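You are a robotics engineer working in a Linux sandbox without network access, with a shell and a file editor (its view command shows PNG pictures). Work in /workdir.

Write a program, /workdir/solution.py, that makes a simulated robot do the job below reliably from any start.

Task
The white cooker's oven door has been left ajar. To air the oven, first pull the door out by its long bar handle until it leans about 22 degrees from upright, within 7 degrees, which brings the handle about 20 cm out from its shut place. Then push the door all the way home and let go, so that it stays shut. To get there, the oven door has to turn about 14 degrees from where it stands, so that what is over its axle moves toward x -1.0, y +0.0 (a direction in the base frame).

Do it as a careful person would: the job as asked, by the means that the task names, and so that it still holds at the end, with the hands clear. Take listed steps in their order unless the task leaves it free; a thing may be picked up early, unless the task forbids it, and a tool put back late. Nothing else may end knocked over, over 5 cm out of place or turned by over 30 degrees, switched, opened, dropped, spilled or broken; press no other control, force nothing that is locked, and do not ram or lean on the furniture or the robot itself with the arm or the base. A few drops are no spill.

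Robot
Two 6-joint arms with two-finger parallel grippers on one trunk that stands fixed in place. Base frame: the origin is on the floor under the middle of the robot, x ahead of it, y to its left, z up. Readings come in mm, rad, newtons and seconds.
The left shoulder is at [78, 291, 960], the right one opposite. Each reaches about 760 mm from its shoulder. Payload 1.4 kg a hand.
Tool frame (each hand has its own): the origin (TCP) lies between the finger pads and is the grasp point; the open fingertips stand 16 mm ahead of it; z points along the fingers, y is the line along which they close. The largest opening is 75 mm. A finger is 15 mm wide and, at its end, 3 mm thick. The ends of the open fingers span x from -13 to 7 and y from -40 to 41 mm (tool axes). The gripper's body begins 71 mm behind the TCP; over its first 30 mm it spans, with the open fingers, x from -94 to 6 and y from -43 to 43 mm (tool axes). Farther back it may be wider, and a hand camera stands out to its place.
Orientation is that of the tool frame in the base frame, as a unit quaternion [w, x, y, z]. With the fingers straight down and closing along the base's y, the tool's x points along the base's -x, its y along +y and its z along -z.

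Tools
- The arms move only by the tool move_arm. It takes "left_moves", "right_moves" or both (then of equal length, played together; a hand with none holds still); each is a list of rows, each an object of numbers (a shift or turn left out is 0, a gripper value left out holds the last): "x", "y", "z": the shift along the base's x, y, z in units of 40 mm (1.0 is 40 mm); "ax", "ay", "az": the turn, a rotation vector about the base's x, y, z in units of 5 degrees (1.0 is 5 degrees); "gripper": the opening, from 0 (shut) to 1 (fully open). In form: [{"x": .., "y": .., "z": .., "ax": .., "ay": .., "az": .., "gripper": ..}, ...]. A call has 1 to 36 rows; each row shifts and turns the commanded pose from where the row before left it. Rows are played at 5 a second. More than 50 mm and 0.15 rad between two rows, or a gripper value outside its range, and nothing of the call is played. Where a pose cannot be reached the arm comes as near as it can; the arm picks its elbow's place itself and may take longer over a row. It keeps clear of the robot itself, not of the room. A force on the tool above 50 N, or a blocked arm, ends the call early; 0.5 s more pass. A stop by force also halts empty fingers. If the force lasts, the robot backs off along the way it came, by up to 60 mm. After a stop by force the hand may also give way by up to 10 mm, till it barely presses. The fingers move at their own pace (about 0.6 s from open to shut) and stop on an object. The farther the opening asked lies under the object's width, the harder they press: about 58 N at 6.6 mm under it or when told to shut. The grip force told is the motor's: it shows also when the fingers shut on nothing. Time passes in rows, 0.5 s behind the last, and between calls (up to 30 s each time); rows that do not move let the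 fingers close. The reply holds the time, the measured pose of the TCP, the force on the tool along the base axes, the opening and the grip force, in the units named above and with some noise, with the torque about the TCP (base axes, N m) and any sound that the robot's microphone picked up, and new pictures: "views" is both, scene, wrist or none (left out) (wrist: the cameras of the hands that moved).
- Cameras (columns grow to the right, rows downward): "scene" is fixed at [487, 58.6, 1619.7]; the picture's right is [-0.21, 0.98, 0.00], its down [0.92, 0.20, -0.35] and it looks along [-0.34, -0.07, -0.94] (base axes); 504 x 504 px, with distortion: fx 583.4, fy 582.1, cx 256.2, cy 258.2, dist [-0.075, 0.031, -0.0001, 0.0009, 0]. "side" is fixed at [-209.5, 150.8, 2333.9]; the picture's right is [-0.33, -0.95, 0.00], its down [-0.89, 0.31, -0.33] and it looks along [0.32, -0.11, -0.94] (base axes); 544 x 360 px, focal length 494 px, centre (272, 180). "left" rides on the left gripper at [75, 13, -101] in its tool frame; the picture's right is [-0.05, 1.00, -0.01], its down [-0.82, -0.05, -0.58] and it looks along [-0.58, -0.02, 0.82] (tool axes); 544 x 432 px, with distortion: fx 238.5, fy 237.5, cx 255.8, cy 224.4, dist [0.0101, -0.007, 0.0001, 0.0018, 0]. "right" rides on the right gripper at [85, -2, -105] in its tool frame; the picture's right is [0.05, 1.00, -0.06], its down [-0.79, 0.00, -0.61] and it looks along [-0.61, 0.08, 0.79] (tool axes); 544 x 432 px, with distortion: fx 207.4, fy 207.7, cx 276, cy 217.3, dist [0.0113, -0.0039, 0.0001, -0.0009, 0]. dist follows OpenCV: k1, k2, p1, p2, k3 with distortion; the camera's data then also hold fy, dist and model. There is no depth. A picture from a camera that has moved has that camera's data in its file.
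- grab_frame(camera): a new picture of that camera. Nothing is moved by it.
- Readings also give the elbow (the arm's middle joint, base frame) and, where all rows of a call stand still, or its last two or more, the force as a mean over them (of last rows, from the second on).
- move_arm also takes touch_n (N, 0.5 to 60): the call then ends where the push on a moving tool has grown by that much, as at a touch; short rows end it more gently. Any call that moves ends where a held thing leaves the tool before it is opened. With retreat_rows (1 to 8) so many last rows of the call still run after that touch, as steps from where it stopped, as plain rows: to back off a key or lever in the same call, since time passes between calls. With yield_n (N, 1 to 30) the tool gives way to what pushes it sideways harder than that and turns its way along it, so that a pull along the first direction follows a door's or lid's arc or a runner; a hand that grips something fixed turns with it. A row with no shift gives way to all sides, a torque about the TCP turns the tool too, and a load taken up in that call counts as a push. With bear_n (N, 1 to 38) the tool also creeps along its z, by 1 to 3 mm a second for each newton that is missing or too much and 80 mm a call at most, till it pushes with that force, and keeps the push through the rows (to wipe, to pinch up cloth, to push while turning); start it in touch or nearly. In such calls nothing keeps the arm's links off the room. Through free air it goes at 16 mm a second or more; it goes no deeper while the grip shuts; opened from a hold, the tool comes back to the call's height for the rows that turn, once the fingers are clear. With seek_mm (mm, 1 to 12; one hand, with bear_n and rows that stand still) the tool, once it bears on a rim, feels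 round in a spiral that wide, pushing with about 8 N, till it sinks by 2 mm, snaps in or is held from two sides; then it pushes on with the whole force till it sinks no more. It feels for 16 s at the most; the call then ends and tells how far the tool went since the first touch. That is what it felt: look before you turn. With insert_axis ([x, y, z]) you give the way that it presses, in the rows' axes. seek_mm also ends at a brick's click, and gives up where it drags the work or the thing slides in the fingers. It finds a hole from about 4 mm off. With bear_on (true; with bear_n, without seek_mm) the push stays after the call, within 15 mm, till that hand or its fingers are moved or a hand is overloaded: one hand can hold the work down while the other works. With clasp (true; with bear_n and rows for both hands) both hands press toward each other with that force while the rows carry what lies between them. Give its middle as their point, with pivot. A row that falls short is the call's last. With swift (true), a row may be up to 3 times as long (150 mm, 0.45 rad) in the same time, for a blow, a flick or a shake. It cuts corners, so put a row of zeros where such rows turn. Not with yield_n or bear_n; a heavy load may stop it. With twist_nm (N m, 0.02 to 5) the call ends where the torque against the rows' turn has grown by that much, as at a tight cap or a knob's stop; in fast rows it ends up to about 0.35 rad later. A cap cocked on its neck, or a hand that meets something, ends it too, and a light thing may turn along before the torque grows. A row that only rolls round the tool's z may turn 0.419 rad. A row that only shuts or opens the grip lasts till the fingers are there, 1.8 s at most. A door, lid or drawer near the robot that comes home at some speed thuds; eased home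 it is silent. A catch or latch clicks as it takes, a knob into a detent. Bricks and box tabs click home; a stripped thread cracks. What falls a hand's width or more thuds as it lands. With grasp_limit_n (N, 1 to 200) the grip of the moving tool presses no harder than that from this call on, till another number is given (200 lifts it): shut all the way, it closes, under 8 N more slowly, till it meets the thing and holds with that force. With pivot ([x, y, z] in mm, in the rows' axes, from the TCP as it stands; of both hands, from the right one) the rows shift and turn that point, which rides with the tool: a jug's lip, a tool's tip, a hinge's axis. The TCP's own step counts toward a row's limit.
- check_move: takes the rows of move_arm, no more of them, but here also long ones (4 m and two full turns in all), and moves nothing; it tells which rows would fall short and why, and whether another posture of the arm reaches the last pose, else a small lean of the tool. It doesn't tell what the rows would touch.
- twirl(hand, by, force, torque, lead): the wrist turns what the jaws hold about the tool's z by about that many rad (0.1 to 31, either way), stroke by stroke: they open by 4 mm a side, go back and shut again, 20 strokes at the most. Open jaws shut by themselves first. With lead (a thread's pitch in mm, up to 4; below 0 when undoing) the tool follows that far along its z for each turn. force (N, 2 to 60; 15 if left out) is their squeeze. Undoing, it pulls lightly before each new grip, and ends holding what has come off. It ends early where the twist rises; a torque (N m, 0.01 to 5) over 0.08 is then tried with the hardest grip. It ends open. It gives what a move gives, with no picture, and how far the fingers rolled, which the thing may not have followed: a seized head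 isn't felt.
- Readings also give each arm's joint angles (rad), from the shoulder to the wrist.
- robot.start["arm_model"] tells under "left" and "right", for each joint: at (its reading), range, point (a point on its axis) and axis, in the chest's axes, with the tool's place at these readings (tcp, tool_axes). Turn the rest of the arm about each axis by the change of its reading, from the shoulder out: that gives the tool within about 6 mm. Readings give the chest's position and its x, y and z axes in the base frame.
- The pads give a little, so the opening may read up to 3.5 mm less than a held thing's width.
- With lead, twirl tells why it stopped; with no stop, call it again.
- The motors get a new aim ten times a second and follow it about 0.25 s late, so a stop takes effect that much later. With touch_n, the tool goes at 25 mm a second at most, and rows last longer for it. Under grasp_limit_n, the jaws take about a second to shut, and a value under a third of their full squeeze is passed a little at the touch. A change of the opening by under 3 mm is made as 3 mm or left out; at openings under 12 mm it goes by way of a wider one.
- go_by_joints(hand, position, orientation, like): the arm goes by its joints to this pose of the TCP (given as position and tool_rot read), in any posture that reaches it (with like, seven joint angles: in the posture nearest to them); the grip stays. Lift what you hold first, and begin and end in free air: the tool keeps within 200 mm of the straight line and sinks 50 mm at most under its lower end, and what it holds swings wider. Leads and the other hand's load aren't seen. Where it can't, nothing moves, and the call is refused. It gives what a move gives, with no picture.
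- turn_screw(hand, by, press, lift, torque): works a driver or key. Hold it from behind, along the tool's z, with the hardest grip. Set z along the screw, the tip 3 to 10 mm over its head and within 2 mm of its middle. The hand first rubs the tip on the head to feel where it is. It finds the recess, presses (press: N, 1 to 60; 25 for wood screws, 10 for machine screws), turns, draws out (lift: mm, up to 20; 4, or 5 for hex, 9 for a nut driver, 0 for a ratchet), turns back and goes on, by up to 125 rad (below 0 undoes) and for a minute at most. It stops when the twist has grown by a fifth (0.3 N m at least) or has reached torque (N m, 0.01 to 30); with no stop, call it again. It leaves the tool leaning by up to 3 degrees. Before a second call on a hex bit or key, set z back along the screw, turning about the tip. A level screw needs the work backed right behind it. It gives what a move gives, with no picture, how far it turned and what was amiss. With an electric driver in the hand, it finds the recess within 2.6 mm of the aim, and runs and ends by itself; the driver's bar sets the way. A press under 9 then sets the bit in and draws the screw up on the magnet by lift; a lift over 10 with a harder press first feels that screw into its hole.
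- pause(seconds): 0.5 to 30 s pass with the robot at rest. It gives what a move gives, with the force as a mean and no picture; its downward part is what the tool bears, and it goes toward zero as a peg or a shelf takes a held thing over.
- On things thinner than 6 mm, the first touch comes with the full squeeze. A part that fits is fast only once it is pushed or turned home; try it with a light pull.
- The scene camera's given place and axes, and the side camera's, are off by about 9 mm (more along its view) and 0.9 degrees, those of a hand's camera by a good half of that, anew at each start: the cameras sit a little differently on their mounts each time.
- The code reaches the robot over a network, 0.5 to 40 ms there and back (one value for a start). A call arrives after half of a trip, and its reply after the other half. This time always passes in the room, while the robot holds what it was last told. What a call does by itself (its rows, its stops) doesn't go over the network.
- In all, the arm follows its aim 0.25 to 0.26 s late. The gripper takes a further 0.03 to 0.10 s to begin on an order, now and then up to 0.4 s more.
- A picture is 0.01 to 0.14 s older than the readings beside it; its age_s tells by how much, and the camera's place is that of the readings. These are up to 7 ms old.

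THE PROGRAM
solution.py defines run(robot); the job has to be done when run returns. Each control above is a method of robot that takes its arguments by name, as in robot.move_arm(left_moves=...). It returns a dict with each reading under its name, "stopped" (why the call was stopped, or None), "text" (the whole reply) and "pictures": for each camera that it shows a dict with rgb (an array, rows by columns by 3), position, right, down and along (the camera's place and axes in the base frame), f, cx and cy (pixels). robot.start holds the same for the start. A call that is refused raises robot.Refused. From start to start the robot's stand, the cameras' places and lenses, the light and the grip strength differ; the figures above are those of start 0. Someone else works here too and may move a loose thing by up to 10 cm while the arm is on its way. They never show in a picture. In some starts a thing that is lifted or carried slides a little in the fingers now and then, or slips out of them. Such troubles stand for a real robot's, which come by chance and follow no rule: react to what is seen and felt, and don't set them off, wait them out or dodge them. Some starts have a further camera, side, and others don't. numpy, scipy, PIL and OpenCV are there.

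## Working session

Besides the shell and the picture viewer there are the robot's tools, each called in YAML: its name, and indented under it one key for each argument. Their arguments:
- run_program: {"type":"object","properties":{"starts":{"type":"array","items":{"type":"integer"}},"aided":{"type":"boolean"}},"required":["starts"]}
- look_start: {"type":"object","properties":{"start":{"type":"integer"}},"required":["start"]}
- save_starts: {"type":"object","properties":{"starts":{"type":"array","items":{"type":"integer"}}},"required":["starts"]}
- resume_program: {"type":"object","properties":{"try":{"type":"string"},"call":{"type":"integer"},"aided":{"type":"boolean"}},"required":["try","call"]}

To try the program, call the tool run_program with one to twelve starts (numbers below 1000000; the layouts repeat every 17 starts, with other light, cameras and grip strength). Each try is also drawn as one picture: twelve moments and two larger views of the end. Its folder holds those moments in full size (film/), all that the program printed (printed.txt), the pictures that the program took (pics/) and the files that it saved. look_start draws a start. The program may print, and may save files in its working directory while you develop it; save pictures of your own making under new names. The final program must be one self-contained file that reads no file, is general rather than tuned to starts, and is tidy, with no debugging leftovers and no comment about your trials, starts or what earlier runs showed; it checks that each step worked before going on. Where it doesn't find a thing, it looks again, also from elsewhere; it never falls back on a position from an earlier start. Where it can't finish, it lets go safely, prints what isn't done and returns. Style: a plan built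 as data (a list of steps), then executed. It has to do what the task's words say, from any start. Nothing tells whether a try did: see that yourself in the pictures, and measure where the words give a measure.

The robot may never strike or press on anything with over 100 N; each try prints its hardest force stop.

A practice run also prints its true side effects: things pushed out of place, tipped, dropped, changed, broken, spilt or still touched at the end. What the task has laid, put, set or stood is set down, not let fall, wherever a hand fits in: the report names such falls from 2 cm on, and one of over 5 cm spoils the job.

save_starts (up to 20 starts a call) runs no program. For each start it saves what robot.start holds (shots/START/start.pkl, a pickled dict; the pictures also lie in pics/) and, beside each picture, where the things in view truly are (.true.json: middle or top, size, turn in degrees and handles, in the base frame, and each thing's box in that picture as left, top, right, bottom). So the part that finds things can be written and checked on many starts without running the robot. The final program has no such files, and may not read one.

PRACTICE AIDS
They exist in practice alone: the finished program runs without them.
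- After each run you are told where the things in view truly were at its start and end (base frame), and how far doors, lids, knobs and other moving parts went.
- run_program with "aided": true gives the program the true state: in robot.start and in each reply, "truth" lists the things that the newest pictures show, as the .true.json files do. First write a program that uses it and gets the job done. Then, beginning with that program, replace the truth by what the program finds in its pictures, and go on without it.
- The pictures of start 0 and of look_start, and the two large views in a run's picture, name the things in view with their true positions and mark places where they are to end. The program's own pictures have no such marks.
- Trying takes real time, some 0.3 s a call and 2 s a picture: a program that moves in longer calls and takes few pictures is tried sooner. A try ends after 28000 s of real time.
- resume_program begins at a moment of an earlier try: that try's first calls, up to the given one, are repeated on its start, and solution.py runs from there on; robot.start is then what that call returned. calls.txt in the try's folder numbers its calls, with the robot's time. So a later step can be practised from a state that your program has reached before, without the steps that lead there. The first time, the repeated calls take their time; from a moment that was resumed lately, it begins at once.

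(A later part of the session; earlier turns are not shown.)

```bash
cd /workdir && cat dev/main.py
```

```text
"""Air an oven: pull its door out by the bar handle, then push it home and let go.

The hand cameras find the bar as a white stripe over the floor and the fingertips
feel its height. Both hands take it from above, since the soft wrists give way
under the door's friction and the robot's own shelf leaves little room to make up
for that. Lengths are in mm, forces in N and door and hand leans in degrees.
"""
import re
from collections import namedtuple

import cv2
import numpy as np
from scipy import ndimage
from scipy.optimize import least_squares
from scipy.spatial.transform import Rotation

# The task's door angles, from upright.
AJAR, AIRED, TOLERANCE = 8.0, 22.0, 7.0

# The make of cooker, roughly.
BAR_RADIUS = 11.2
SWING_PER_HEIGHT = 2 / 3    # radius of the bar's arc, per height of the bar
BAR_LEAD = 5.75             # angle by which the bar stands ahead of the door

# The robot.
STIFFNESS = np.array([80, 80, 80, 10, 10, 10.0])    # N m / rad, shoulder to wrist
FULL_GAP, TIP_AHEAD = 75.0, 16.0
FINGER_OUTLINE = np.array([[-26, 0, -10], [-7, 0, 16], [6, 0, 16], [6, 1.5, 16], [6, 7, -12]])

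# The hold.
HANDS_APART = 245.0
HOLD_ABOVE = 3.0            # TCP over the bar's middle
FEEL_GAP, STRADDLE_GAP = 14.0, 40.0
SHELF_CLEARANCE = 8.0
MOST_FORCE = 26.0           # of one hand, along the door's arc
ATTEMPTS = 4

# The plan view: what a camera looking straight down would see, short of the fingers.
PLAN_SCALE = 300.0
PLAN_ACROSS = np.arange(-0.75, 0.6, 1 / PLAN_SCALE)
PLAN_ALONG = np.arange(-0.2, 0.48, 2 / PLAN_SCALE)

AHEAD, LEFT, UP = np.eye(3)

Pose = namedtuple("Pose", "place turn")
Bar = namedtuple("Bar", "place inward radius")
Sighting = namedtuple("Sighting", "tcp eye ray half_angle inward")


class Failure(Exception):
    """A step did not work."""


def unit(vector):
    return vector / np.linalg.norm(vector)


def about(axis, degrees):
    return Rotation.from_rotvec(axis * np.radians(degrees))


def between(a, b, share):
    swing = Rotation.from_rotvec((b.turn * a.turn.inv()).as_rotvec() * share)
    return Pose(a.place + (b.place - a.place) * share, swing * a.turn)


def leaning(inward, lean):
    """The direction that leans from upright toward the robot by this angle."""
    return about(np.cross(inward, UP), lean).apply(UP)


# ---------------------------------------------------------------- seeing

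def project(picture, rays):
    """Pixels (column, row) of rays given in base axes."""
    seen = rays @ np.array([picture["right"], picture["down"], picture["along"]]).T
    depth = np.maximum(seen[..., 2], 1e-3)
    x, y = seen[..., 0] / depth, seen[..., 1] / depth
    k1, k2, p1, p2, k3 = picture.get("dist", np.zeros(5))
    r2 = x * x + y * y
    gain = 1 + r2 * (k1 + r2 * (k2 + r2 * k3))
    x, y = (x * gain + 2 * p1 * x * y + p2 * (r2 + 2 * x * x),
            y * gain + 2 * p2 * x * y + p1 * (r2 + 2 * y * y))
    return np.stack([picture["cx"] + picture["f"] * x,
                     picture["cy"] + picture.get("fy", picture["f"]) * y], -1).astype(np.float32)


def fit_camera_shift(picture, pose, gap):
    """How far a hand camera sits from its given place (tool axes), judged by the
    dark outlines of the two fingertips, and how well these matched (0 to 1)."""
    level = np.log(picture["rgb"].mean(axis=2) + 12).astype(np.float32)
    slopes = np.dstack([ndimage.gaussian_filter(level, 1.2, order=o) for o in ((0, 1), (1, 0))])
    rays, normals = [], []
    for side in (1, -1):
        outline = (FINGER_OUTLINE + [0, gap / 2, 0]) * [1, side, 1]
        corners = pose.place + pose.turn.apply(outline) - picture["position"]
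        strokes = np.diff(project(picture, corners), axis=0)
        for a, b, stroke, count in zip(corners, corners[1:], strokes, (12, 6, 3, 12)):
            rays += [a + (b - a) * (i + 0.5) / count for i in range(count)]
            normals += [side * unit(np.array([stroke[1], -stroke[0]]))] * count
    best = np.zeros(3)
    for span, step in ((18, 1.5), (2, 0.4)):
        ticks = np.arange(-span, span + step / 2, step)
        shifts = best + np.stack(np.meshgrid(ticks, ticks, ticks), -1).reshape(-1, 3)
        pixels = project(picture, np.array(rays) - pose.turn.apply(shifts)[:, None])
        rise = (cv2.remap(slopes, pixels, None, cv2.INTER_LINEAR) * np.array(normals)).sum(axis=2)
        match = np.tanh(rise / 0.25).mean(axis=1)
        best = shifts[match.argmax()]
    return best, match.max()


class PlanView:
    """A picture's whiteness, redrawn so that the cooker's front edges run down it.
    A line is the pair (slope, offset) that gives PLAN_ACROSS from PLAN_ALONG."""

    def __init__(self, picture, inward, along):
        rays = PLAN_ACROSS[None, :, None] * inward + PLAN_ALONG[:, None, None] * along - UP
        pixels = project(picture, rays)
        whiteness = picture["rgb"].min(axis=2).astype(np.float32)
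        self.seen = ((pixels > 1) & (pixels < np.array(whiteness.shape[::-1]) - 2)).all(axis=2)
        self.image = cv2.remap(whiteness, pixels, None, cv2.INTER_LINEAR,
                               borderMode=cv2.BORDER_REPLICATE)
        self.white = np.percentile(self.image[self.seen], 97)

    @staticmethod
    def beside(image, line, offsets):
        """An image's values, row by row, at these pixel offsets from a line."""
        columns = (np.polyval(line, PLAN_ALONG) - PLAN_ACROSS[0])[:, None] * PLAN_SCALE + offsets
        pixels = np.dstack([columns, np.indices(columns.shape)[0]]).astype(np.float32)
        return cv2.remap(image.astype(np.float32), pixels, None, cv2.INTER_LINEAR)

    def edges(self):
        """Long edges of white things, nearest to the robot first, as (sign, line).
        The sign is 1 where white begins and -1 where it ends."""
        level = np.log(self.image + 0.06 * self.white + 1)
        votes = np.tanh(ndimage.gaussian_filter(level, (0.7, 1.3), order=(0, 1)) / 0.11) * self.seen
        lines = [np.array([s, -s * PLAN_ALONG.mean()]) for s in np.arange(-0.3, 0.3, 0.005)]
        offsets = PLAN_ACROSS * PLAN_SCALE
        scores = np.array([self.beside(votes, line, offsets).sum(axis=0)
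                           / np.maximum(self.beside(self.seen, line, offsets).sum(axis=0), 50)
                           for line in lines])
        found = []
        for sign in (1, -1):
            best = (sign * scores).max(axis=0)
            for peak in np.flatnonzero((best > 0.5) & (best == ndimage.maximum_filter1d(best, 9))):
                rough = lines[np.argmax(sign * scores[:, peak])] + [0, PLAN_ACROSS[peak]]
                line = self.sharpen(rough, sign)
                if line is not None:
                    found.append((peak, sign, line))
        return [edge[1:] for edge in sorted(found, key=lambda edge: edge[0])]

    def sharpen(self, line, sign):
        """The edge near a rough line, to a fraction of a pixel, or None."""
        offsets = np.arange(-4, 4.1, 0.5)
        for _ in range(3):
            strip = self.beside(self.image, line, offsets)
            rise = np.maximum(sign * np.diff(strip, axis=1), 0) ** 2
            miss = rise @ (offsets[1:] - 0.25) / (rise.sum(axis=1) + 1e-6)
            dark, light = (strip[:, 0], strip[:, -1])[::sign]
            good = ((self.beside(self.seen, line, offsets).min(axis=1) > 0.99)
                    & (light > 1.3 * dark + 4) & (abs(miss) < 2))
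            if good.sum() < 30 or np.percentile(light[good], 75) < 0.4 * self.white:
                return None
            across = np.polyval(line, PLAN_ALONG) + miss / PLAN_SCALE
            line = np.polyfit(PLAN_ALONG[good], across[good], 1, w=1 / np.hypot(0.6, miss[good]))
        return line


def sight_bar(picture, hand, inward, nearest, farthest):
    """The bar in a hand's picture, or None. It is the first white stripe from the
    robot's side, with floor on both sides of it and the white door beyond."""
    along = hand.outward * np.cross(inward, UP)
    edges = PlanView(picture, inward, along).edges()
    while edges and edges[0][0] < 0:
        edges.pop(0)
    if [sign for sign, _ in edges[:3]] != [1, -1, 1]:
        return None
    lines = [line for _, line in edges[:2]]
    normal = unit(sum(unit(inward - slope * along + offset * UP) for slope, offset in lines))
    run = unit(np.cross(UP, normal))
    ray = np.cross(run, normal)
    rims = [np.polyval(line, 0.2) * inward + 0.2 * along - UP for line in lines]
    front, back = (np.arctan2(rim @ normal, rim @ ray) for rim in rims)
    half_angle = (back - front) / 2
    parallel = abs(lines[0][0] - lines[1][0]) < 0.04
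    if not (parallel and nearest * half_angle < BAR_RADIUS < farthest * half_angle):
        return None
    eye = picture["position"] + hand.pose.turn.apply(hand.camera_shift)
    return Sighting(hand.pose.place, eye, ray, half_angle, np.cross(run, UP))


def locate_bar(sightings):
    """The bar abreast of the last sighting's TCP, or None if the sightings disagree.
    The fit allows for a hand that truly leans a few degrees from how it is read."""
    last = sightings[-1]

    def flat(vector):
        return complex(-vector[2], vector @ last.inward)

    def misfit(guess):
        below, ahead, radius, tilt = guess
        errors = [(radius / BAR_RADIUS - 1) / 0.035, tilt / 0.04]
        for seen in sightings:
            view = ((complex(below, ahead) - flat(seen.tcp - last.tcp)) * np.exp(1j * tilt)
                    - flat(seen.eye - seen.tcp))
            aside = np.array([flat(seen.ray).imag, 0])[0]
            bearing = np.angle(view) - np.arcsin(aside)
            errors += [bearing / (0.006 if seen is last else 0.015),
                       (abs(view) * np.sin(seen.half_angle) / radius - 1) / 0.012]
        return errors

    first = flat(last.eye + last.ray * BAR_RADIUS / last.half_angle - last.tcp)
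    fit = least_squares(misfit, [first.real, first.imag, BAR_RADIUS, 0.0])
    if fit.cost > 12:
        return None
    return Bar(last.tcp - UP * fit.x[0] + last.inward * fit.x[1], last.inward, fit.x[2])


# ---------------------------------------------------------------- moving

class Hand:
    """One arm: its readings, the pose it was last told (aim) and its kinematics."""

    def __init__(self, side, start):
        self.side = side
        self.outward = 1 if side == "left" else -1
        model = {key: np.array(value) for key, value in start["arm_model"][side].items()}
        chest = np.array(start["chest axes"])
        self.movable = np.ptp(model["range"], axis=1) > 0
        self.model_joints = model["at"][self.movable]
        self.model_axes = [unit(axis) for axis in model["axis"][self.movable] @ chest]
        self.model_points = model["point"][self.movable] @ chest
        self.model_tcp = model["tcp"] @ chest
        self.read(start)
        self.aim = self.pose
        self.camera = self.pose.turn.inv().apply(start["pictures"][side]["position"] - self.pose.place)
        self.camera_shift, self.camera_match = np.zeros(3), 0.3
        self.bar = None

    def read(self, reply):
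        w, x, y, z = reply[self.side + "_tool_rot"]
        self.pose = Pose(np.array(reply[self.side + "_position"]), Rotation.from_quat([x, y, z, w]))
        self.joints = np.array(reply[self.side + "_joint angles"])[self.movable]
        self.gap = reply[self.side + "_finger_gap"]
        self.pointing = self.pose.turn.apply(UP)

    def calibrate(self, picture):
        """Take the camera's place from this picture if it shows the fingertips better."""
        if self.camera_match < 0.5 and self.gap > FULL_GAP - 5:
            shift, match = fit_camera_shift(picture, self.pose, self.gap)
            if match > self.camera_match:
                self.camera_shift, self.camera_match = shift, match

    def across_bar(self, inward, lean):
        """Fingers down and closing across the bar, camera outward, wrist toward the robot."""
        x, z = self.outward * np.cross(UP, inward), -leaning(inward, lean)
        return Rotation.from_matrix(np.column_stack([x, np.cross(z, x), z]))

    def over_bar(self, height, lean):
        """The pose that points at the bar from this far away."""
        return Pose(self.bar.place + leaning(self.bar.inward, lean) * height,
                    self.across_bar(self.bar.inward, lean))

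    def rows(self, path):
        rows = []
        for a, b in zip([self.aim] + path, path):
            turn = (b.turn * a.turn.inv()).as_rotvec(degrees=True)
            values = np.r_[(b.place - a.place) / 40, turn / 5].tolist()
            rows.append(dict(zip(("x", "y", "z", "ax", "ay", "az"), values)))
        return rows

    def chain(self, joints):
        """The model's pose and its Jacobian (m and rad) at these joint angles."""
        turn, shift, axes, points = Rotation.identity(), np.zeros(3), [], []
        for axis, point, angle in zip(self.model_axes, self.model_points, joints - self.model_joints):
            axes.append(turn.apply(axis))
            points.append(turn.apply(point) + shift)
            step = Rotation.from_rotvec(axes[-1] * angle)
            turn, shift = step * turn, step.apply(shift - points[-1]) + points[-1]
        place = turn.apply(self.model_tcp) + shift
        return Pose(place, turn), np.hstack([np.cross(axes, place - np.array(points)) / 1000, axes]).T

    def pose_at(self, joints):
        now, then = self.chain(self.joints)[0], self.chain(joints)[0]
        return Pose(self.pose.place + then.place - now.place,
                    then.turn * now.turn.inv() * self.pose.turn)

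    def joints_at(self, pose):
        joints = self.joints
        for _ in range(5):
            reached = self.pose_at(joints)
            error = np.r_[(pose.place - reached.place) / 1000,
                          (pose.turn * reached.turn.inv()).as_rotvec()]
            joints = joints + np.linalg.lstsq(self.chain(joints)[1], error, rcond=1e-3)[0]
        return joints

    def force_along(self, motion):
        """The force that the strained joints put into a motion (1 m of it, and its rad)."""
        torques = STIFFNESS * (self.joints_at(self.aim) - self.joints)
        return torques @ np.linalg.lstsq(self.chain(self.joints)[1], motion, rcond=1e-3)[0]

    def straining(self, pose, wrench, shares):
        """The aims at which the soft arm stands at a pose and exerts these shares of a wrench."""
        joints = self.joints_at(pose)
        give = self.chain(joints)[1].T @ wrench / STIFFNESS
        return [self.pose_at(joints + give * share) for share in shares]


class Arms:
    """Both hands, moved by absolute poses given as {hand: pose}."""

    def __init__(self, robot):
        self.robot = robot
        self.left, self.right = self.hands = [Hand(side, robot.start) for side in ("left", "right")]

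    def reach(self, paths):
        """How many leading poses of these paths, {hand: poses}, can be taken."""
        text = self.robot.check_move(**{hand.side + "_moves": hand.rows(path)
                                        for hand, path in paths.items()})["text"]
        short = [int(row) - 1 for row in re.findall(r"fall short: rows? (\d+)", text)]
< truncated lines 322-387 >
...an in leans:
            turn = hand.across_bar(inward, lean)
            pose = Pose(eye - turn.apply((hand.camera + hand.camera_shift) * [0, 1, 1]), turn)
            if self.can_move({hand: pose}):
                return pose
        return None


class Door:
    """The door's hinge, reckoned from where the bar is while the door is ajar."""

    def __init__(self, place, inward):
        self.inward, self.axis = inward, np.cross(inward, UP)
        self.radius = SWING_PER_HEIGHT * place[2]
        self.hinge = place - leaning(inward, AJAR + BAR_LEAD) * self.radius

    def angle(self, place):
        spoke = place - self.hinge
        return np.degrees(np.arctan2(-spoke @ self.inward, spoke[2])) - BAR_LEAD

    def outward(self, place):
        return unit(np.cross(self.axis, place - self.hinge))

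    def swung(self, pose, degrees):
        swing = about(self.axis, degrees)
        return Pose(self.hinge + swing.apply(pose.place - self.hinge), swing * pose.turn)


# ---------------------------------------------------------------- the job

class Job:
    """The steps, and what they have found out. Each raises Failure if it did not work."""

    def __init__(self, robot):
        self.arms = Arms(robot)
        for hand in self.arms.hands:
            hand.calibrate(robot.start["pictures"][hand.side])
        self.free_height = min(hand.pose.place[2] for hand in self.arms.hands)
        self.bar = self.door = None
        self.angle = self.widest = AJAR
        self.holding = []
        self.aired = self.shut = False

    def look(self, hand, eye, inward, leans, nearest, farthest):
        """Look for the bar from one place; a Sighting or None."""
        pose = self.arms.look_pose(hand, eye, inward, leans)
        if pose is None:
            return None
        self.arms.move({hand: pose})
        picture = self.arms.picture(hand)
        hand.calibrate(picture)
        return sight_bar(picture, hand, inward, nearest, farthest)

    def find_bar(self):
        """Search from above with the left camera until two views agree on the bar."""
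        left, right = self.arms.hands
        self.arms.move({hand: Pose(np.array([300, 200 * hand.outward, self.free_height]),
                                   hand.across_bar(AHEAD, 12)) for hand in (left, right)})
        leans = (12, 20, 28, 36)
        for y in (200, 60):
            for x in (420, 375, 465, 330, 510, 285):
                eye = np.array([x, y, self.free_height - left.camera[2]])
                first = self.look(left, eye, AHEAD, leans, 170, 420)
                if first is None:
                    continue
                aside = -45 if first.ray[0] < -0.22 else 45
                second = self.look(left, eye + AHEAD * aside, AHEAD, leans, 170, 420)
                self.bar = second and locate_bar([first, second])
                if self.bar:
                    if self.door:
                        self.angle = self.door.angle(self.bar.place)
                    return
        raise Failure("the bar handle is not to be seen")

    def hover(self):
        """Bring each hand close over its own place on the bar. Where the bar is near the
        shelf, the places move toward that end of it which lies farther off."""
        run = np.cross(UP, self.bar.inward)
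        ahead = self.bar.place - run * self.bar.place[1] / run[1]
        cramped = np.clip((385 - ahead[0]) / 40, 0, 1)
        middle = min(10 + cramped * np.clip(1250 * run[0], -30, 125),
                     self.bar.place[1] + 60 - HANDS_APART / 2)
        self.arms.set_gaps(dict.fromkeys(self.arms.hands, FEEL_GAP))
        for hand in self.arms.hands:
            place = ahead + run * (middle + hand.outward * HANDS_APART / 2)
            hand.bar = self.bar._replace(place=place)
            sightings = []
            self.close_in(hand, sightings, 245, (80, 115, 45), (12, 20, 28, 36))
            self.close_in(hand, sightings, 157, (30, 38), np.array([0, 4]) + max(self.angle - AJAR, 0))

    def close_in(self, hand, sightings, height, offsets, leans):
        """Renew hand.bar by a view from this height over it and beyond it, in the door's axes."""
        inward = hand.bar.inward
        for offset in offsets:
            eye = (hand.bar.place + leaning(inward, self.angle) * height
                   + leaning(inward, self.angle - 90) * offset)
            seen = self.look(hand, eye, inward, leans, 0.75 * height, 1.35 * height)
            bar = seen and locate_bar(sightings + [seen])
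            if bar:
                sightings.append(seen)
                hand.bar = bar
                return
        raise Failure(f"the {hand.side} camera does not see the bar")

    def feel_bar(self):
        """Lower the nearly shut fingertips until they sit on the bar, to learn its height."""
        lean = self.angle + BAR_LEAD
        seat = TIP_AHEAD + np.sqrt(BAR_RADIUS ** 2 - (FEEL_GAP / 2 - 1) ** 2)
        feeling = list(self.arms.hands)
        self.arms.settle({hand: hand.over_bar(seat + 14, lean) for hand in feeling})
        for _ in range(10):
            before = {hand: hand.pose.place for hand in feeling}
            self.arms.move({hand: Pose(hand.aim.place + hand.pointing * 5, hand.aim.turn)
                            for hand in feeling}, 3)
            for hand in list(feeling):
                sunk = (hand.pose.place - before[hand]) @ hand.pointing
                behind = (hand.aim.place - hand.pose.place) @ hand.pointing
                if behind > 10 and sunk < 2.5:
                    felt = hand.pose.place + hand.pointing * seat
                    deeper = (felt - hand.bar.place) @ hand.pointing
                    if abs(deeper) > 16:
                        raise Failure(f"the {hand.side} hand met something other than the bar")
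                    hand.bar = hand.bar._replace(place=hand.bar.place + hand.pointing * deeper)
                    feeling.remove(hand)
            if not feeling:
                self.arms.move({hand: hand.over_bar(seat + 4, lean) for hand in self.arms.hands}, 10)
                return
        raise Failure("the fingertips did not meet the bar")

    def grip_bar(self):
        """Straddle the bar, leaning clear of the door's top edge, and take hold."""
        hands = self.arms.hands
        self.arms.set_gaps(dict.fromkeys(hands, STRADDLE_GAP))
        self.arms.settle({hand: hand.over_bar(HOLD_ABOVE, self.angle + BAR_LEAD) for hand in hands})
        self.holding = list(hands)
        self.regrip(-2)
        left, right = (hand.pose.place for hand in hands)
        if self.door is None:
            self.door = Door((left + right) / 2, unit(np.cross(left - right, UP)))
        self.follow_door()

    def regrip(self, lean):
        """Loosen the fingers round the bar, take this lean from the door, and grip again."""
        self.arms.set_gaps({hand: 2 * hand.bar.radius + 6 for hand in self.holding})
        self.arms.settle({hand: hand.over_bar(HOLD_ABOVE, self.angle + lean) for hand in self.holding})
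        self.arms.set_gaps(dict.fromkeys(self.holding, 0))
        if not all(map(self.holds, self.holding)):
            raise Failure("the fingers did not close on the bar")

    @staticmethod
    def holds(hand):
        return -6 < hand.gap - 2 * hand.bar.radius < 4

    def follow_door(self):
        """Read the door's angle off the hands; a hand that has lost the bar is taken away."""
        for hand in [hand for hand in self.holding if not self.holds(hand)]:
            print(f"The {hand.side} hand lost the bar.")
            self.holding.remove(hand)
            self.lift([hand])
        if not self.holding:
            raise Failure("the bar slipped out of the fingers")
        for hand in self.holding:
            hand.bar = hand.bar._replace(place=hand.pose.place + hand.pointing * HOLD_ABOVE)
        self.angle = np.mean([self.door.angle(hand.pose.place) for hand in self.holding])

    def room(self, hand):
        """Degrees that the door may open before this hand comes too near the robot."""
        steps = np.arange(36) * 0.15
        free = self.arms.reach({hand: [self.door.swung(hand.pose, step) for step in steps]})
        return steps[max(free - 1, 0)] - np.degrees(SHELF_CLEARANCE / self.door.radius)

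    def door_force(self):
        """What the hands together pull the door out with; a push is below zero."""
        spin = self.door.axis * 1000 / self.door.radius
        return sum(hand.force_along(np.r_[self.door.outward(hand.pose.place), spin])
                   for hand in self.holding)

    def swing(self, degrees):
        """Lead the door on by an angle, keeping up the force that it has taken so far.
        What one hand has no room to strain for is left to the next."""
        way = np.sign(degrees)
        wanted = max(way * self.door_force(), 0)
        shares, goals = np.linspace(0, 1, 12), {}
        for index, hand in enumerate(self.holding):
            force = min(wanted / (len(self.holding) - index), MOST_FORCE)
            # In a pull the pads' hold on the round bar takes some torque off the wrist.
            torque = np.clip(0.08 * way * force, 0, 0.7)
            wrench = np.r_[self.door.outward(hand.pose.place) * way * force, self.door.axis * torque]
            aims = hand.straining(self.door.swung(hand.pose, degrees), wrench, shares)
            free = self.arms.reach({hand: aims})
            goals[hand] = aims[free - 1] if free else hand.aim
            wanted -= force * shares[max(free - 1, 0)]
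        reply = self.arms.play(self.arms.paths(goals, 8))
        self.follow_door()
        return reply

    def relax(self):
        """Take the strain out of the arms, so that nothing springs when the fingers open."""
        for _ in range(2):
            self.arms.play(self.arms.paths({hand: hand.pose for hand in self.holding}, 15))

    def pull_open(self):
        """Pull the door out to the airing angle, or as near to it as there is room for."""
        if self.aired:
            return
        stalls = 0
        for _ in range(30):
            rooms = {hand: self.room(hand) for hand in self.holding}
            self.holding.sort(key=rooms.get)
            step = min(2.5, AIRED + 0.4 - self.angle, *rooms.values())
            if step < 0.25 or stalls > 5:
                break
            before = self.angle
            self.swing(step)
            stalls = stalls + 1 if self.angle - before < 0.1 else 0
        self.relax()
        self.follow_door()
        self.widest = max(self.widest, self.angle)
        print(f"The door leans {self.angle:.1f} degrees.")
        self.aired = abs(self.widest - AIRED) < TOLERANCE
        if not self.aired:
            raise Failure("the door did not come out far enough")

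    def push_back(self):
        """Bring the door back near ajar, and there lean the hands away from the hob."""
        for _ in range(20):
            if self.angle < AJAR + 3:
                self.relax()
                self.follow_door()
                self.regrip(15)
                return
            self.swing(-2.5)
        raise Failure("the door does not go back")

    def push_home(self):
        """Push until the catch clicks or the door stands against its frame."""
        for _ in range(24):
            before = self.angle
            clicked = "click" in str(self.swing(-1.5).get("heard"))
            stands = before - self.angle < 0.4 and -self.door_force() > 0.85 * MOST_FORCE * len(self.holding)
            if clicked or stands:
                if clicked:
                    self.swing(-1.0)
                self.relax()
                self.follow_door()
                if not clicked and self.angle > 2:
                    raise Failure("the door sticks short of its frame")
                print(f"The door is home, {self.widest - self.angle:.1f} degrees back from its widest.")
                return
        raise Failure("the door does not come home")

    def let_go(self):
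        """Open the fingers and draw them off the bar."""
        hands, self.holding = self.holding, []
        self.arms.set_gaps(dict.fromkeys(hands, STRADDLE_GAP))
        if min(hand.gap for hand in hands) < STRADDLE_GAP - 8:
            raise Failure("the fingers did not open")
        self.lift(hands)

    def lift(self, hands):
        """Draw hands back along their fingers until they are off the bar, then up."""
        self.arms.play(self.arms.paths({hand: Pose(hand.pose.place - hand.pointing * 45, hand.pose.turn)
                                        for hand in hands}, 12))
        self.arms.play(self.arms.paths({hand: Pose(np.r_[hand.aim.place[:2], self.free_height], hand.aim.turn)
                                        for hand in hands}))

    def check_shut(self):
        """See that the bar has stayed where it was let go."""
        hand = max(self.arms.hands, key=lambda hand: -round(self.door.angle(hand.bar.place) / 3))
        left_at = hand.bar.place
        self.close_in(hand, [], 230, (45, 70, 20), (12, 20, 28, 36))
        if (left_at - hand.bar.place) @ self.door.inward > 20:
            raise Failure("the door came open again")
        self.shut = True

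    def withdraw(self):
        """Bring both hands back over the gap between the robot and the cooker."""
        self.arms.move({hand: Pose(np.array([300, 200 * hand.outward, self.free_height]),
                                   hand.across_bar(AHEAD, 12)) for hand in self.arms.hands})

    def get_clear(self):
        """After a failure: let go without a jolt and rise into free air."""
        if self.holding:
            self.relax()
            self.let_go()
        low = [hand for hand in self.arms.hands if hand.pose.place[2] < self.free_height - 25]
        if low:
            self.lift(low)
        for hand in self.arms.hands:
            hand.aim = hand.pose


PLAN = [
    ("find the bar handle", Job.find_bar),
    ("bring both hands over it", Job.hover),
    ("feel its height", Job.feel_bar),
    ("grip it", Job.grip_bar),
    ("pull the door out", Job.pull_open),
    ("push the door back", Job.push_back),
    ("push the door home", Job.push_home),
    ("let go", Job.let_go),
    ("see that the door stays shut", Job.check_shut),
    ("take the hands away", Job.withdraw),
]


def run(robot):
    job = Job(robot)

    def attempt(steps):
        for name, step in steps:
            try:
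                step(job)
            except (Failure, robot.Refused) as trouble:
                print(f"Could not {name}: {trouble}.")
                return False
        return True

    for _ in range(ATTEMPTS):
        if attempt(PLAN) or not attempt([("get the hands clear", Job.get_clear)]) or job.shut:
            break
    undone = [what for what, done in (("airing the oven", job.aired), ("shutting the door", job.shut))
              if not done]
    print("Not done: " + ", ".join(undone) + "." if undone else "The oven is aired and its door is shut.")
```

```bash
cd /workdir && cat dev/wrap.py; ls runs; cat runs/006_start8/trace.txt; cat runs/006_start8/printed.txt
```

```text
# ---- development logging
import pickle as _pk, sys as _sys, builtins as _b
_run=run
def run(robot):
    LOG=[];T=[];J=[]
    _init=Job.__init__
    def init(s,r): J.append(s);_init(s,r);T.append('cal '+str([(h.camera_shift.round(1),round(h.camera_match,2)) for h in s.arms.hands]))
    Job.__init__=init
    def where():
        f=_sys._getframe(2);n=[]
        while f:
            if isinstance(f.f_locals.get('self'),Job):n.append(f.f_code.co_name)
            f=f.f_back
        return '/'.join(n[::-1])
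    _play=Arms.play
    def play(s,paths,gaps=None):
        r=_play(s,paths,gaps);j=J[0]
        tr=[t['now'] for t in r.get('truth',[]) if t['name']=='oven door']
        line='%s t%.0f'%(where(),r['time'])
        if j.door and j.holding: line+=' est%.1f F%.0f'%(np.mean([j.door.angle(h.pose.place) for h in j.holding]),j.door_force())
        if tr: line+=' true%.1f'%tr[0]
        for h in paths:
            line+=' | %s %s e%s ln%.0f g%.1f F%s'%(h.side[0],h.pose.place.round().astype(int),(h.pose.place-h.aim.place).round().astype(int),np.degrees(np.arctan2(h.pointing[0],-h.pointing[2])),h.gap,np.round(r[h.side+'_ft_force']).astype(int))
        line+=' '+str(r.get('heard',''))+''.join(v for k,v in r.items() if 'reach' in k)
        T.append(re.sub(r'\[ +','[',re.sub(' +',' ',line)));return r
    Arms.play=play
    g=globals();_sb=sight_bar;_lb=locate_bar
    def sb(picture,hand,inward,a,b):
        o=_sb(picture,hand,inward,a,b);LOG.append((where(),picture,hand.side,hand.pose.place,hand.pose.turn.as_matrix(),hand.camera_shift,inward,a,b,o is not None))
        T.append('  sight '+hand.side+(' none' if o is None else ' D%.0f ang%.1f yaw%.1f'%(BAR_RADIUS/np.sin(o.half_angle),np.degrees(np.arcsin(o.ray@o.inward)),np.degrees(np.arcsin(o.inward[1])))));return o
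    def lb(s):
        o=_lb(s);T.append('  locate '+('none' if o is None else '%s r%.2f'%(o.place.round(1),o.radius)));return o
    g['sight_bar']=sb;g['locate_bar']=lb
    for i,(n,f) in enumerate(PLAN):
        if f.__name__=='feel_bar':
            def fb(j,f=f):
                a=[h.bar.place for h in j.arms.hands];f(j);T.append('  felt-seen '+str([round(float((h.bar.place-p)[2]),1) for h,p in zip(j.arms.hands,a)]))
            PLAN[i]=(n,fb)
    try:_run(robot)
    finally:
        _pk.dump(LOG,open('sights.pkl','wb'));open('trace.txt','w').write('\n'.join(T)+'\n')
002_start2
002_start6
003_start6
004_start0
004_start4
004_start5
004_start6
004_start8
004_start9
005_start6
006_start6
006_start8
cal [(array([ 0.4, -4.9,  5.2]), np.float32(0.69)), (array([ 0.4, -0. ,  1.9]), np.float32(0.7))]
find_bar t4 true8.0 | l [300 200 1012] e[0 0 0] ln12 g75.0 F[5 -3 3] | r [301 -200 1012] e[1 0 -1] ln12 g75.0 F[3 3 4] 
find_bar/look t5 true8.0 | l [431 201 1019] e[-2 1 1] ln13 g75.0 F[-8 4 -4] 
  sight left D245 ang-1.0 yaw-2.3
find_bar/look t6 true8.0 | l [477 200 1021] e[-1 0 3] ln13 g75.0 F[-8 3 -5] 
  sight left D249 ang-10.9 yaw-2.4
  locate [411.7 203.  868.7] r11.27
hover t8 true8.0 | l [477 200 1021] e[-1 0 3] ln13 g14.6 F[-5 1 -2] | r [301 -200 1012] e[1 0 -1] ln12 g14.3 F[2 2 2] 
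hover/close_in/look t9 true8.0 | l [466 131 1029] e[-1 1 2] ln12 g14.6 F[-8 5 -5] 
  sight left D256 ang-9.7 yaw-2.5
  locate [409.2 133.6 871.2] r11.20
hover/close_in/look t11 true8.0 | l [410 136 932] e[1 2 -2] ln-0 g14.6 F[5 -2 1] 
  sight left D164 ang-5.0 yaw-2.7
  locate [402.  136.2 860.6] r11.61
hover/close_in/look t12 true8.0 | r [448 -114 1025] e[-2 1 3] ln12 g14.3 F[-9 -6 -5] 
  sight right D260 ang-7.7 yaw1.1
  locate [ 401.5 -114.8  867.3] r11.20
hover/close_in/look t14 true8.0 | r [395 -116 926] e[0 -2 -2] ln-1 g14.3 F[0 0 -1] 
  sight right D162 ang-4.3 yaw1.6
  locate [ 396.7 -116.5  860.7] r11.45
feel_bar t15 true8.0 | l [394 137 896] e[1 1 -3] ln13 g14.6 F[7 -4 1] | r [388 -117 896] e[1 0 -3] ln13 g14.3 F[3 2 0] 
feel_bar t16 true8.0 | l [393 137 898] e[1 1 -4] ln13 g14.6 F[3 -1 -2] | r [388 -117 898] e[1 0 -4] ln13 g14.3 F[4 1 -1] 
feel_bar t17 true8.0 | l [394 137 897] e[1 1 0] ln13 g14.6 F[2 -1 1] | r [390 -116 898] e[2 1 1] ln13 g14.3 F[3 1 1] 
feel_bar t18 true8.0 | l [395 136 896] e[1 0 3] ln14 g14.6 F[1 -1 0] | r [390 -116 895] e[1 1 3] ln14 g14.3 F[0 0 2] 
feel_bar t19 true8.0 | l [396 136 893] e[1 1 5] ln14 g14.6 F[0 -1 4] | r [391 -115 893] e[1 1 6] ln14 g14.3 F[0 0 1] 
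feel_bar t20 true8.0 | l [397 135 889] e[1 -1 7] ln14 g14.6 F[-2 1 2] | r [392 -115 889] e[1 1 6] ln14 g14.4 F[0 0 2] 
feel_bar t21 true8.0 | l [397 136 889] e[0 0 11] ln14 g14.6 F[-1 0 6] | r [392 -115 888] e[0 1 11] ln14 g14.4 F[-2 -1 5] 
feel_bar t22 true8.0 | l [397 136 890] e[2 -1 -3] ln14 g14.6 F[-1 2 -2] | r [392 -114 889] e[3 2 -2] ln14 g14.4 F[0 0 -2] 
  felt-seen [2.9, 2.3]
grip_bar t23 true8.0 | l [394 136 890] e[0 0 -3] ln14 g39.6 F[0 0 -2] | r [391 -115 889] e[1 1 -2] ln14 g40.5 F[0 1 0] 
grip_bar t24 true8.0 | l [401 135 871] e[0 -1 5] ln14 g39.6 F[-1 0 2] | r [396 -114 870] e[0 3 4] ln14 g40.5 F[-1 -1 0] 
grip_bar t25 true8.0 | l [400 136 867] e[0 -1 5] ln14 g39.6 F[0 -1 3] | r [395 -116 866] e[0 3 4] ln14 g40.5 F[-2 0 1] 
grip_bar/regrip t26 true8.0 | l [400 136 867] e[0 -1 5] ln14 g29.5 F[-1 0 1] | r [395 -117 865] e[0 2 3] ln14 g29.4 F[-2 -2 0] 
grip_bar/regrip t27 true8.0 | l [400 137 869] e[-1 0 3] ln6 g29.5 F[-5 3 0] | r [395 -116 868] e[-1 1 2] ln7 g29.4 F[-6 -3 -1] 
grip_bar/regrip t28 true8.0 | l [400 137 866] e[-2 1 2] ln6 g29.5 F[-3 2 -1] | r [396 -116 868] e[-1 1 3] ln7 g29.4 F[-3 -1 2] 
grip_bar/regrip t29 true8.0 | l [403 137 866] e[0 1 2] ln7 g22.7 F[-2 0 1] | r [398 -116 867] e[1 1 3] ln7 g22.7 F[-5 -2 0] 
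pull_open/swing t31 est10.0 F23 true9.9 | l [383 136 862] e[5 -2 2] ln9 g22.7 F[7 -4 2] | r [378 -114 863] e[5 2 2] ln10 g22.7 F[9 5 1] 
pull_open/swing t33 est13.1 F19 true12.6 | l [353 136 853] e[49 -19 14] ln11 g22.7 F[8 -3 3] | r [349 -113 854] e[47 16 14] ln11 g22.7 F[9 3 4] 
pull_open/swing t35 est15.6 F22 true15.2 | l [329 136 845] e[41 -16 14] ln13 g22.7 F[8 -1 4] | r [324 -112 846] e[38 14 14] ln14 g22.7 F[6 -1 4] 
pull_open/swing t36 est17.2 F18 true16.7 | l [314 136 839] e[47 -21 16] ln15 g22.7 F[6 -3 5] | r [310 -112 840] e[43 18 15] ln15 g22.7 F[8 2 1] 
pull_open/swing t37 est18.1 F17 true17.7 | l [305 136 835] e[36 -16 14] ln16 g22.7 F[5 0 4] | r [301 -112 837] e[33 14 13] ln16 g22.7 F[8 2 2] 
pull_open/relax t38 est17.9 F9 true17.7 | r [302 -112 837] e[17 7 7] ln16 g22.7 F[4 4 1] | l [308 136 836] e[20 -8 8] ln16 g22.7 F[3 -3 1] row 2 (row 2: the arm would meet the other arm; short by 8.0 mm and 0.035 rad)
pull_open/relax t38 est17.7 F3 true17.7 | r [304 -112 838] e[1 0 0] ln17 g22.7 F[0 -2 1] | l [310 138 837] e[2 2 0] ln16 g22.7 F[-1 -1 0] 
push_back/swing t40 est17.7 F-22 true17.7 | r [304 -112 838] e[1 0 0] ln17 g22.7 F[1 -1 0] | l [312 139 836] e[-22 2 -11] ln11 g22.8 F[-12 0 -1] 
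push_back/swing t44 est14.8 F-29 true15.2 | r [329 -114 847] e[-15 -6 -9] ln14 g22.7 F[-1 -4 0] | l [340 139 847] e[-104 27 -70] ln10 g22.8 F[-23 5 0] 
push_back/swing t47 est11.0 F-33 true11.4 | r [367 -116 861] e[-66 -18 -46] ln15 g22.7 F[-13 -8 0] | l [373 139 859] e[-78 20 -46] ln9 g22.8 F[-15 4 0] 
push_back/swing t49 est5.3 F-22 true5.6 | r [423 -118 877] e[-62 -15 -55] ln19 g22.7 F[-6 -3 -9] | l [430 138 876] e[-70 17 -53] ln14 g22.7 F[-11 3 -3] 
push_back/relax t51 est5.5 F-4 true5.5 | r [421 -117 876] e[-2 1 -2] ln18 g22.7 F[4 3 0] | l [427 137 875] e[-3 -1 -2] ln13 g22.7 F[3 -3 3] 
push_back/relax t52 est5.6 F3 true5.5 | r [421 -117 875] e[0 0 0] ln18 g22.7 F[3 2 -1] | l [426 137 874] e[0 0 0] ln13 g22.7 F[2 -1 2] 
push_back/regrip t53 est5.5 F2 true5.5 | r [420 -118 875] e[-1 -1 0] ln18 g28.7 F[1 1 0] | l [429 135 875] e[2 -2 0] ln14 g28.7 F[2 -2 0] 
push_back/regrip t54 est5.6 F10 true5.5 | r [418 -121 872] e[-2 -4 -3] ln19 g28.7 F[2 0 0] | l [430 137 871] e[4 0 -3] ln21 g28.7 F[6 -3 0] 
push_back/regrip t55 est5.7 F-3 true5.5 | r [417 -118 875] e[-5 -5 -3] ln19 g28.7 F[-2 -2 -2] | l [427 136 875] e[5 -1 -3] ln21 g28.7 F[3 -2 -1] 
push_back/regrip t56 est5.5 F-1 true5.5 | r [422 -117 880] e[-4 -5 1] ln20 g28.7 F[-1 -2 2] | l [426 136 874] e[5 -2 -3] ln21 g28.7 F[4 -1 -1] 
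push_back/regrip t56 est5.5 F7 true5.5 | r [421 -115 879] e[-3 -3 4] ln20 g28.7 F[0 -1 1] | l [426 137 874] e[5 -2 -3] ln21 g28.7 F[3 -3 0] 
push_back/regrip t58 est5.6 F1 true5.5 | r [420 -116 878] e[-5 -3 3] ln19 g22.8 F[0 0 2] | l [426 138 874] e[5 -1 -3] ln21 g22.7 F[4 -3 0] 
push_home/swing t59 est4.3 F-19 true4.2 | r [433 -117 880] e[-2 -1 0] ln18 g22.8 F[-1 2 1] | l [439 139 876] e[-2 2 -1] ln20 g22.7 F[-2 3 -2] 
push_home/swing t62 est1.3 F-21 true1.4 | r [462 -119 886] e[-39 -9 -30] ln19 g22.7 F[-6 -4 -6] | l [469 139 882] e[-40 10 -34] ln22 g22.8 F[-10 6 -3] 
push_home/swing t63 est-0.2 F-45 true-0.0 | r [478 -120 888] e[-60 -7 -40] ln18 g22.7 F[-19 -5 -4] | l [484 140 884] e[-60 10 -45] ln21 g22.8 F[-24 6 -4] click
push_home/swing t66 est-0.6 F-83 true-0.0 | r [482 -122 888] e[-122 -3 -99] ln17 g22.7 F[-34 -4 -7] | l [488 141 885] e[-120 10 -110] ln20 g22.7 F[-37 6 -5] 
push_home/relax t69 est0.1 F-5 true-0.0 | r [476 -119 886] e[-6 2 -2] ln16 g22.7 F[-7 -1 -1] | l [482 139 882] e[-6 -2 -3] ln18 g22.7 F[-2 -2 5] 
push_home/relax t70 est0.1 F-1 true-0.0 | r [475 -118 886] e[-1 1 0] ln16 g22.7 F[-4 -2 0] | l [482 139 882] e[0 0 0] ln18 g22.7 F[1 -2 3] 
let_go t72 true-0.0 | r [475 -118 886] e[-1 1 0] ln16 g39.8 F[0 0 1] | l [484 138 883] e[2 -1 1] ln19 g39.8 F[-1 0 0] 
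let_go/lift t73 true0.0 | r [458 -121 921] e[-4 -4 -8] ln14 g39.8 F[4 2 -2] | l [475 140 919] e[6 1 -7] ln20 g39.8 F[0 1 -2] 
let_go/lift t74 true0.0 | r [458 -121 1012] e[-5 -3 0] ln15 g39.8 F[-4 -3 -2] | l [476 140 1011] e[7 0 -1] ln20 g39.8 F[-5 4 -4] 
check_shut/close_in/look t76 true0.0 | l [571 133 1028] e[5 -2 6] ln30 g39.8 F[-12 5 -6] 
  sight left D234 ang-10.4 yaw-2.2
  locate [488.2 136.1 883.1] r11.20
withdraw t78 true0.0 | l [310 199 1014] e[10 -1 2] ln14 g39.8 F[3 -1 2] | r [299 -202 1013] e[-1 -2 0] ln11 g39.8 F[5 1 2] 
The door leans 17.7 degrees.
The door is home, 17.6 degrees back from its widest.
The oven is aired and its door is shut.
```

```bash
cd /workdir && sed -n 312,395p dev/main.py
```

```text
    def __init__(self, robot):
        self.robot = robot
        self.left, self.right = self.hands = [Hand(side, robot.start) for side in ("left", "right")]

    def reach(self, paths):
        """How many leading poses of these paths, {hand: poses}, can be taken."""
        text = self.robot.check_move(**{hand.side + "_moves": hand.rows(path)
                                        for hand, path in paths.items()})["text"]
        short = [int(row) - 1 for row in re.findall(r"fall short: rows? (\d+)", text)]
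        return min(short + [len(path) for path in paths.values()])

    @staticmethod
    def paths(goals, pace=30):
        """Straight paths to the goals, in rows of at most pace mm."""
        count = max(max(np.linalg.norm(goal.place - hand.aim.place) / pace,
                        (goal.turn * hand.aim.turn.inv()).magnitude() / 0.12)
                    for hand, goal in goals.items())
        count = int(np.clip(np.ceil(count), 1, 36))
        return {hand: [between(hand.aim, goal, (i + 1) / count) for i in range(count)]
                for hand, goal in goals.items()}

    def can_move(self, goals):
        paths = self.paths(goals)
        return self.reach(paths) == min(map(len, paths.values()))

    def play(self, paths, gaps=None):
        moves = {hand.side + "_moves": hand.rows(path) for hand, path in paths.items()}
        for hand, gap in (gaps or {}).items():
            moves[hand.side + "_moves"][0]["gripper"] = float(np.clip(gap / FULL_GAP, 0, 1))
        reply = self.robot.move_arm(**moves)
        short = [int(row) for row in re.findall(r"out of reach[^:]*: rows? (\d+)", reply["text"])]
        for hand in self.hands:
            hand.read(reply)
        for hand, path in paths.items():
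            if reply["stopped"]:
                hand.aim = hand.pose
            elif short:
                hand.aim = between(([hand.aim] + path)[min(short) - 1], path[min(short) - 1], 0.5)
            else:
                hand.aim = path[-1]
        if reply["stopped"]:
            raise Failure(f"the arm stopped: {reply['stopped']}")
        return reply

    def move(self, goals, pace=30):
        if not self.can_move(goals):
            raise Failure("a pose is out of reach")
        return self.play(self.paths(goals, pace))

    def settle(self, goals, pace=10):
        """Move, then make up for what the joints' friction leaves of the way."""
        self.move(goals, pace)
        for _ in range(3):
            misses = {hand: goal.place - hand.pose.place for hand, goal in goals.items()}
            worst = max(np.linalg.norm(miss) for miss in misses.values())
            if worst > 18:
                raise Failure("something holds a hand off its place")
            if worst < 2:
                return
            self.move({hand: Pose(hand.aim.place + miss, hand.aim.turn)
                       for hand, miss in misses.items()}, pace)

    def set_gaps(self, gaps):
        """Bring the fingers to these openings, {hand: mm}, and wait for them."""
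        self.play({hand: [hand.aim] * 3 for hand in gaps}, gaps)

    def picture(self, hand):
        reply = self.robot.grab_frame(camera=hand.side)
        if hand.side + "_position" in reply:
            hand.read(reply)
        return reply["pictures"][hand.side]

    def look_pose(self, hand, eye, inward, leans):
        """The first reachable pose, of these leans, with the camera abreast of eye."""
        for lean in leans:
            turn = hand.across_bar(inward, lean)
            pose = Pose(eye - turn.apply((hand.camera + hand.camera_shift) * [0, 1, 1]), turn)
            if self.can_move({hand: pose}):
                return pose
        return None


class Door:
    """The door's hinge, reckoned from where the bar is while the door is ajar."""
```

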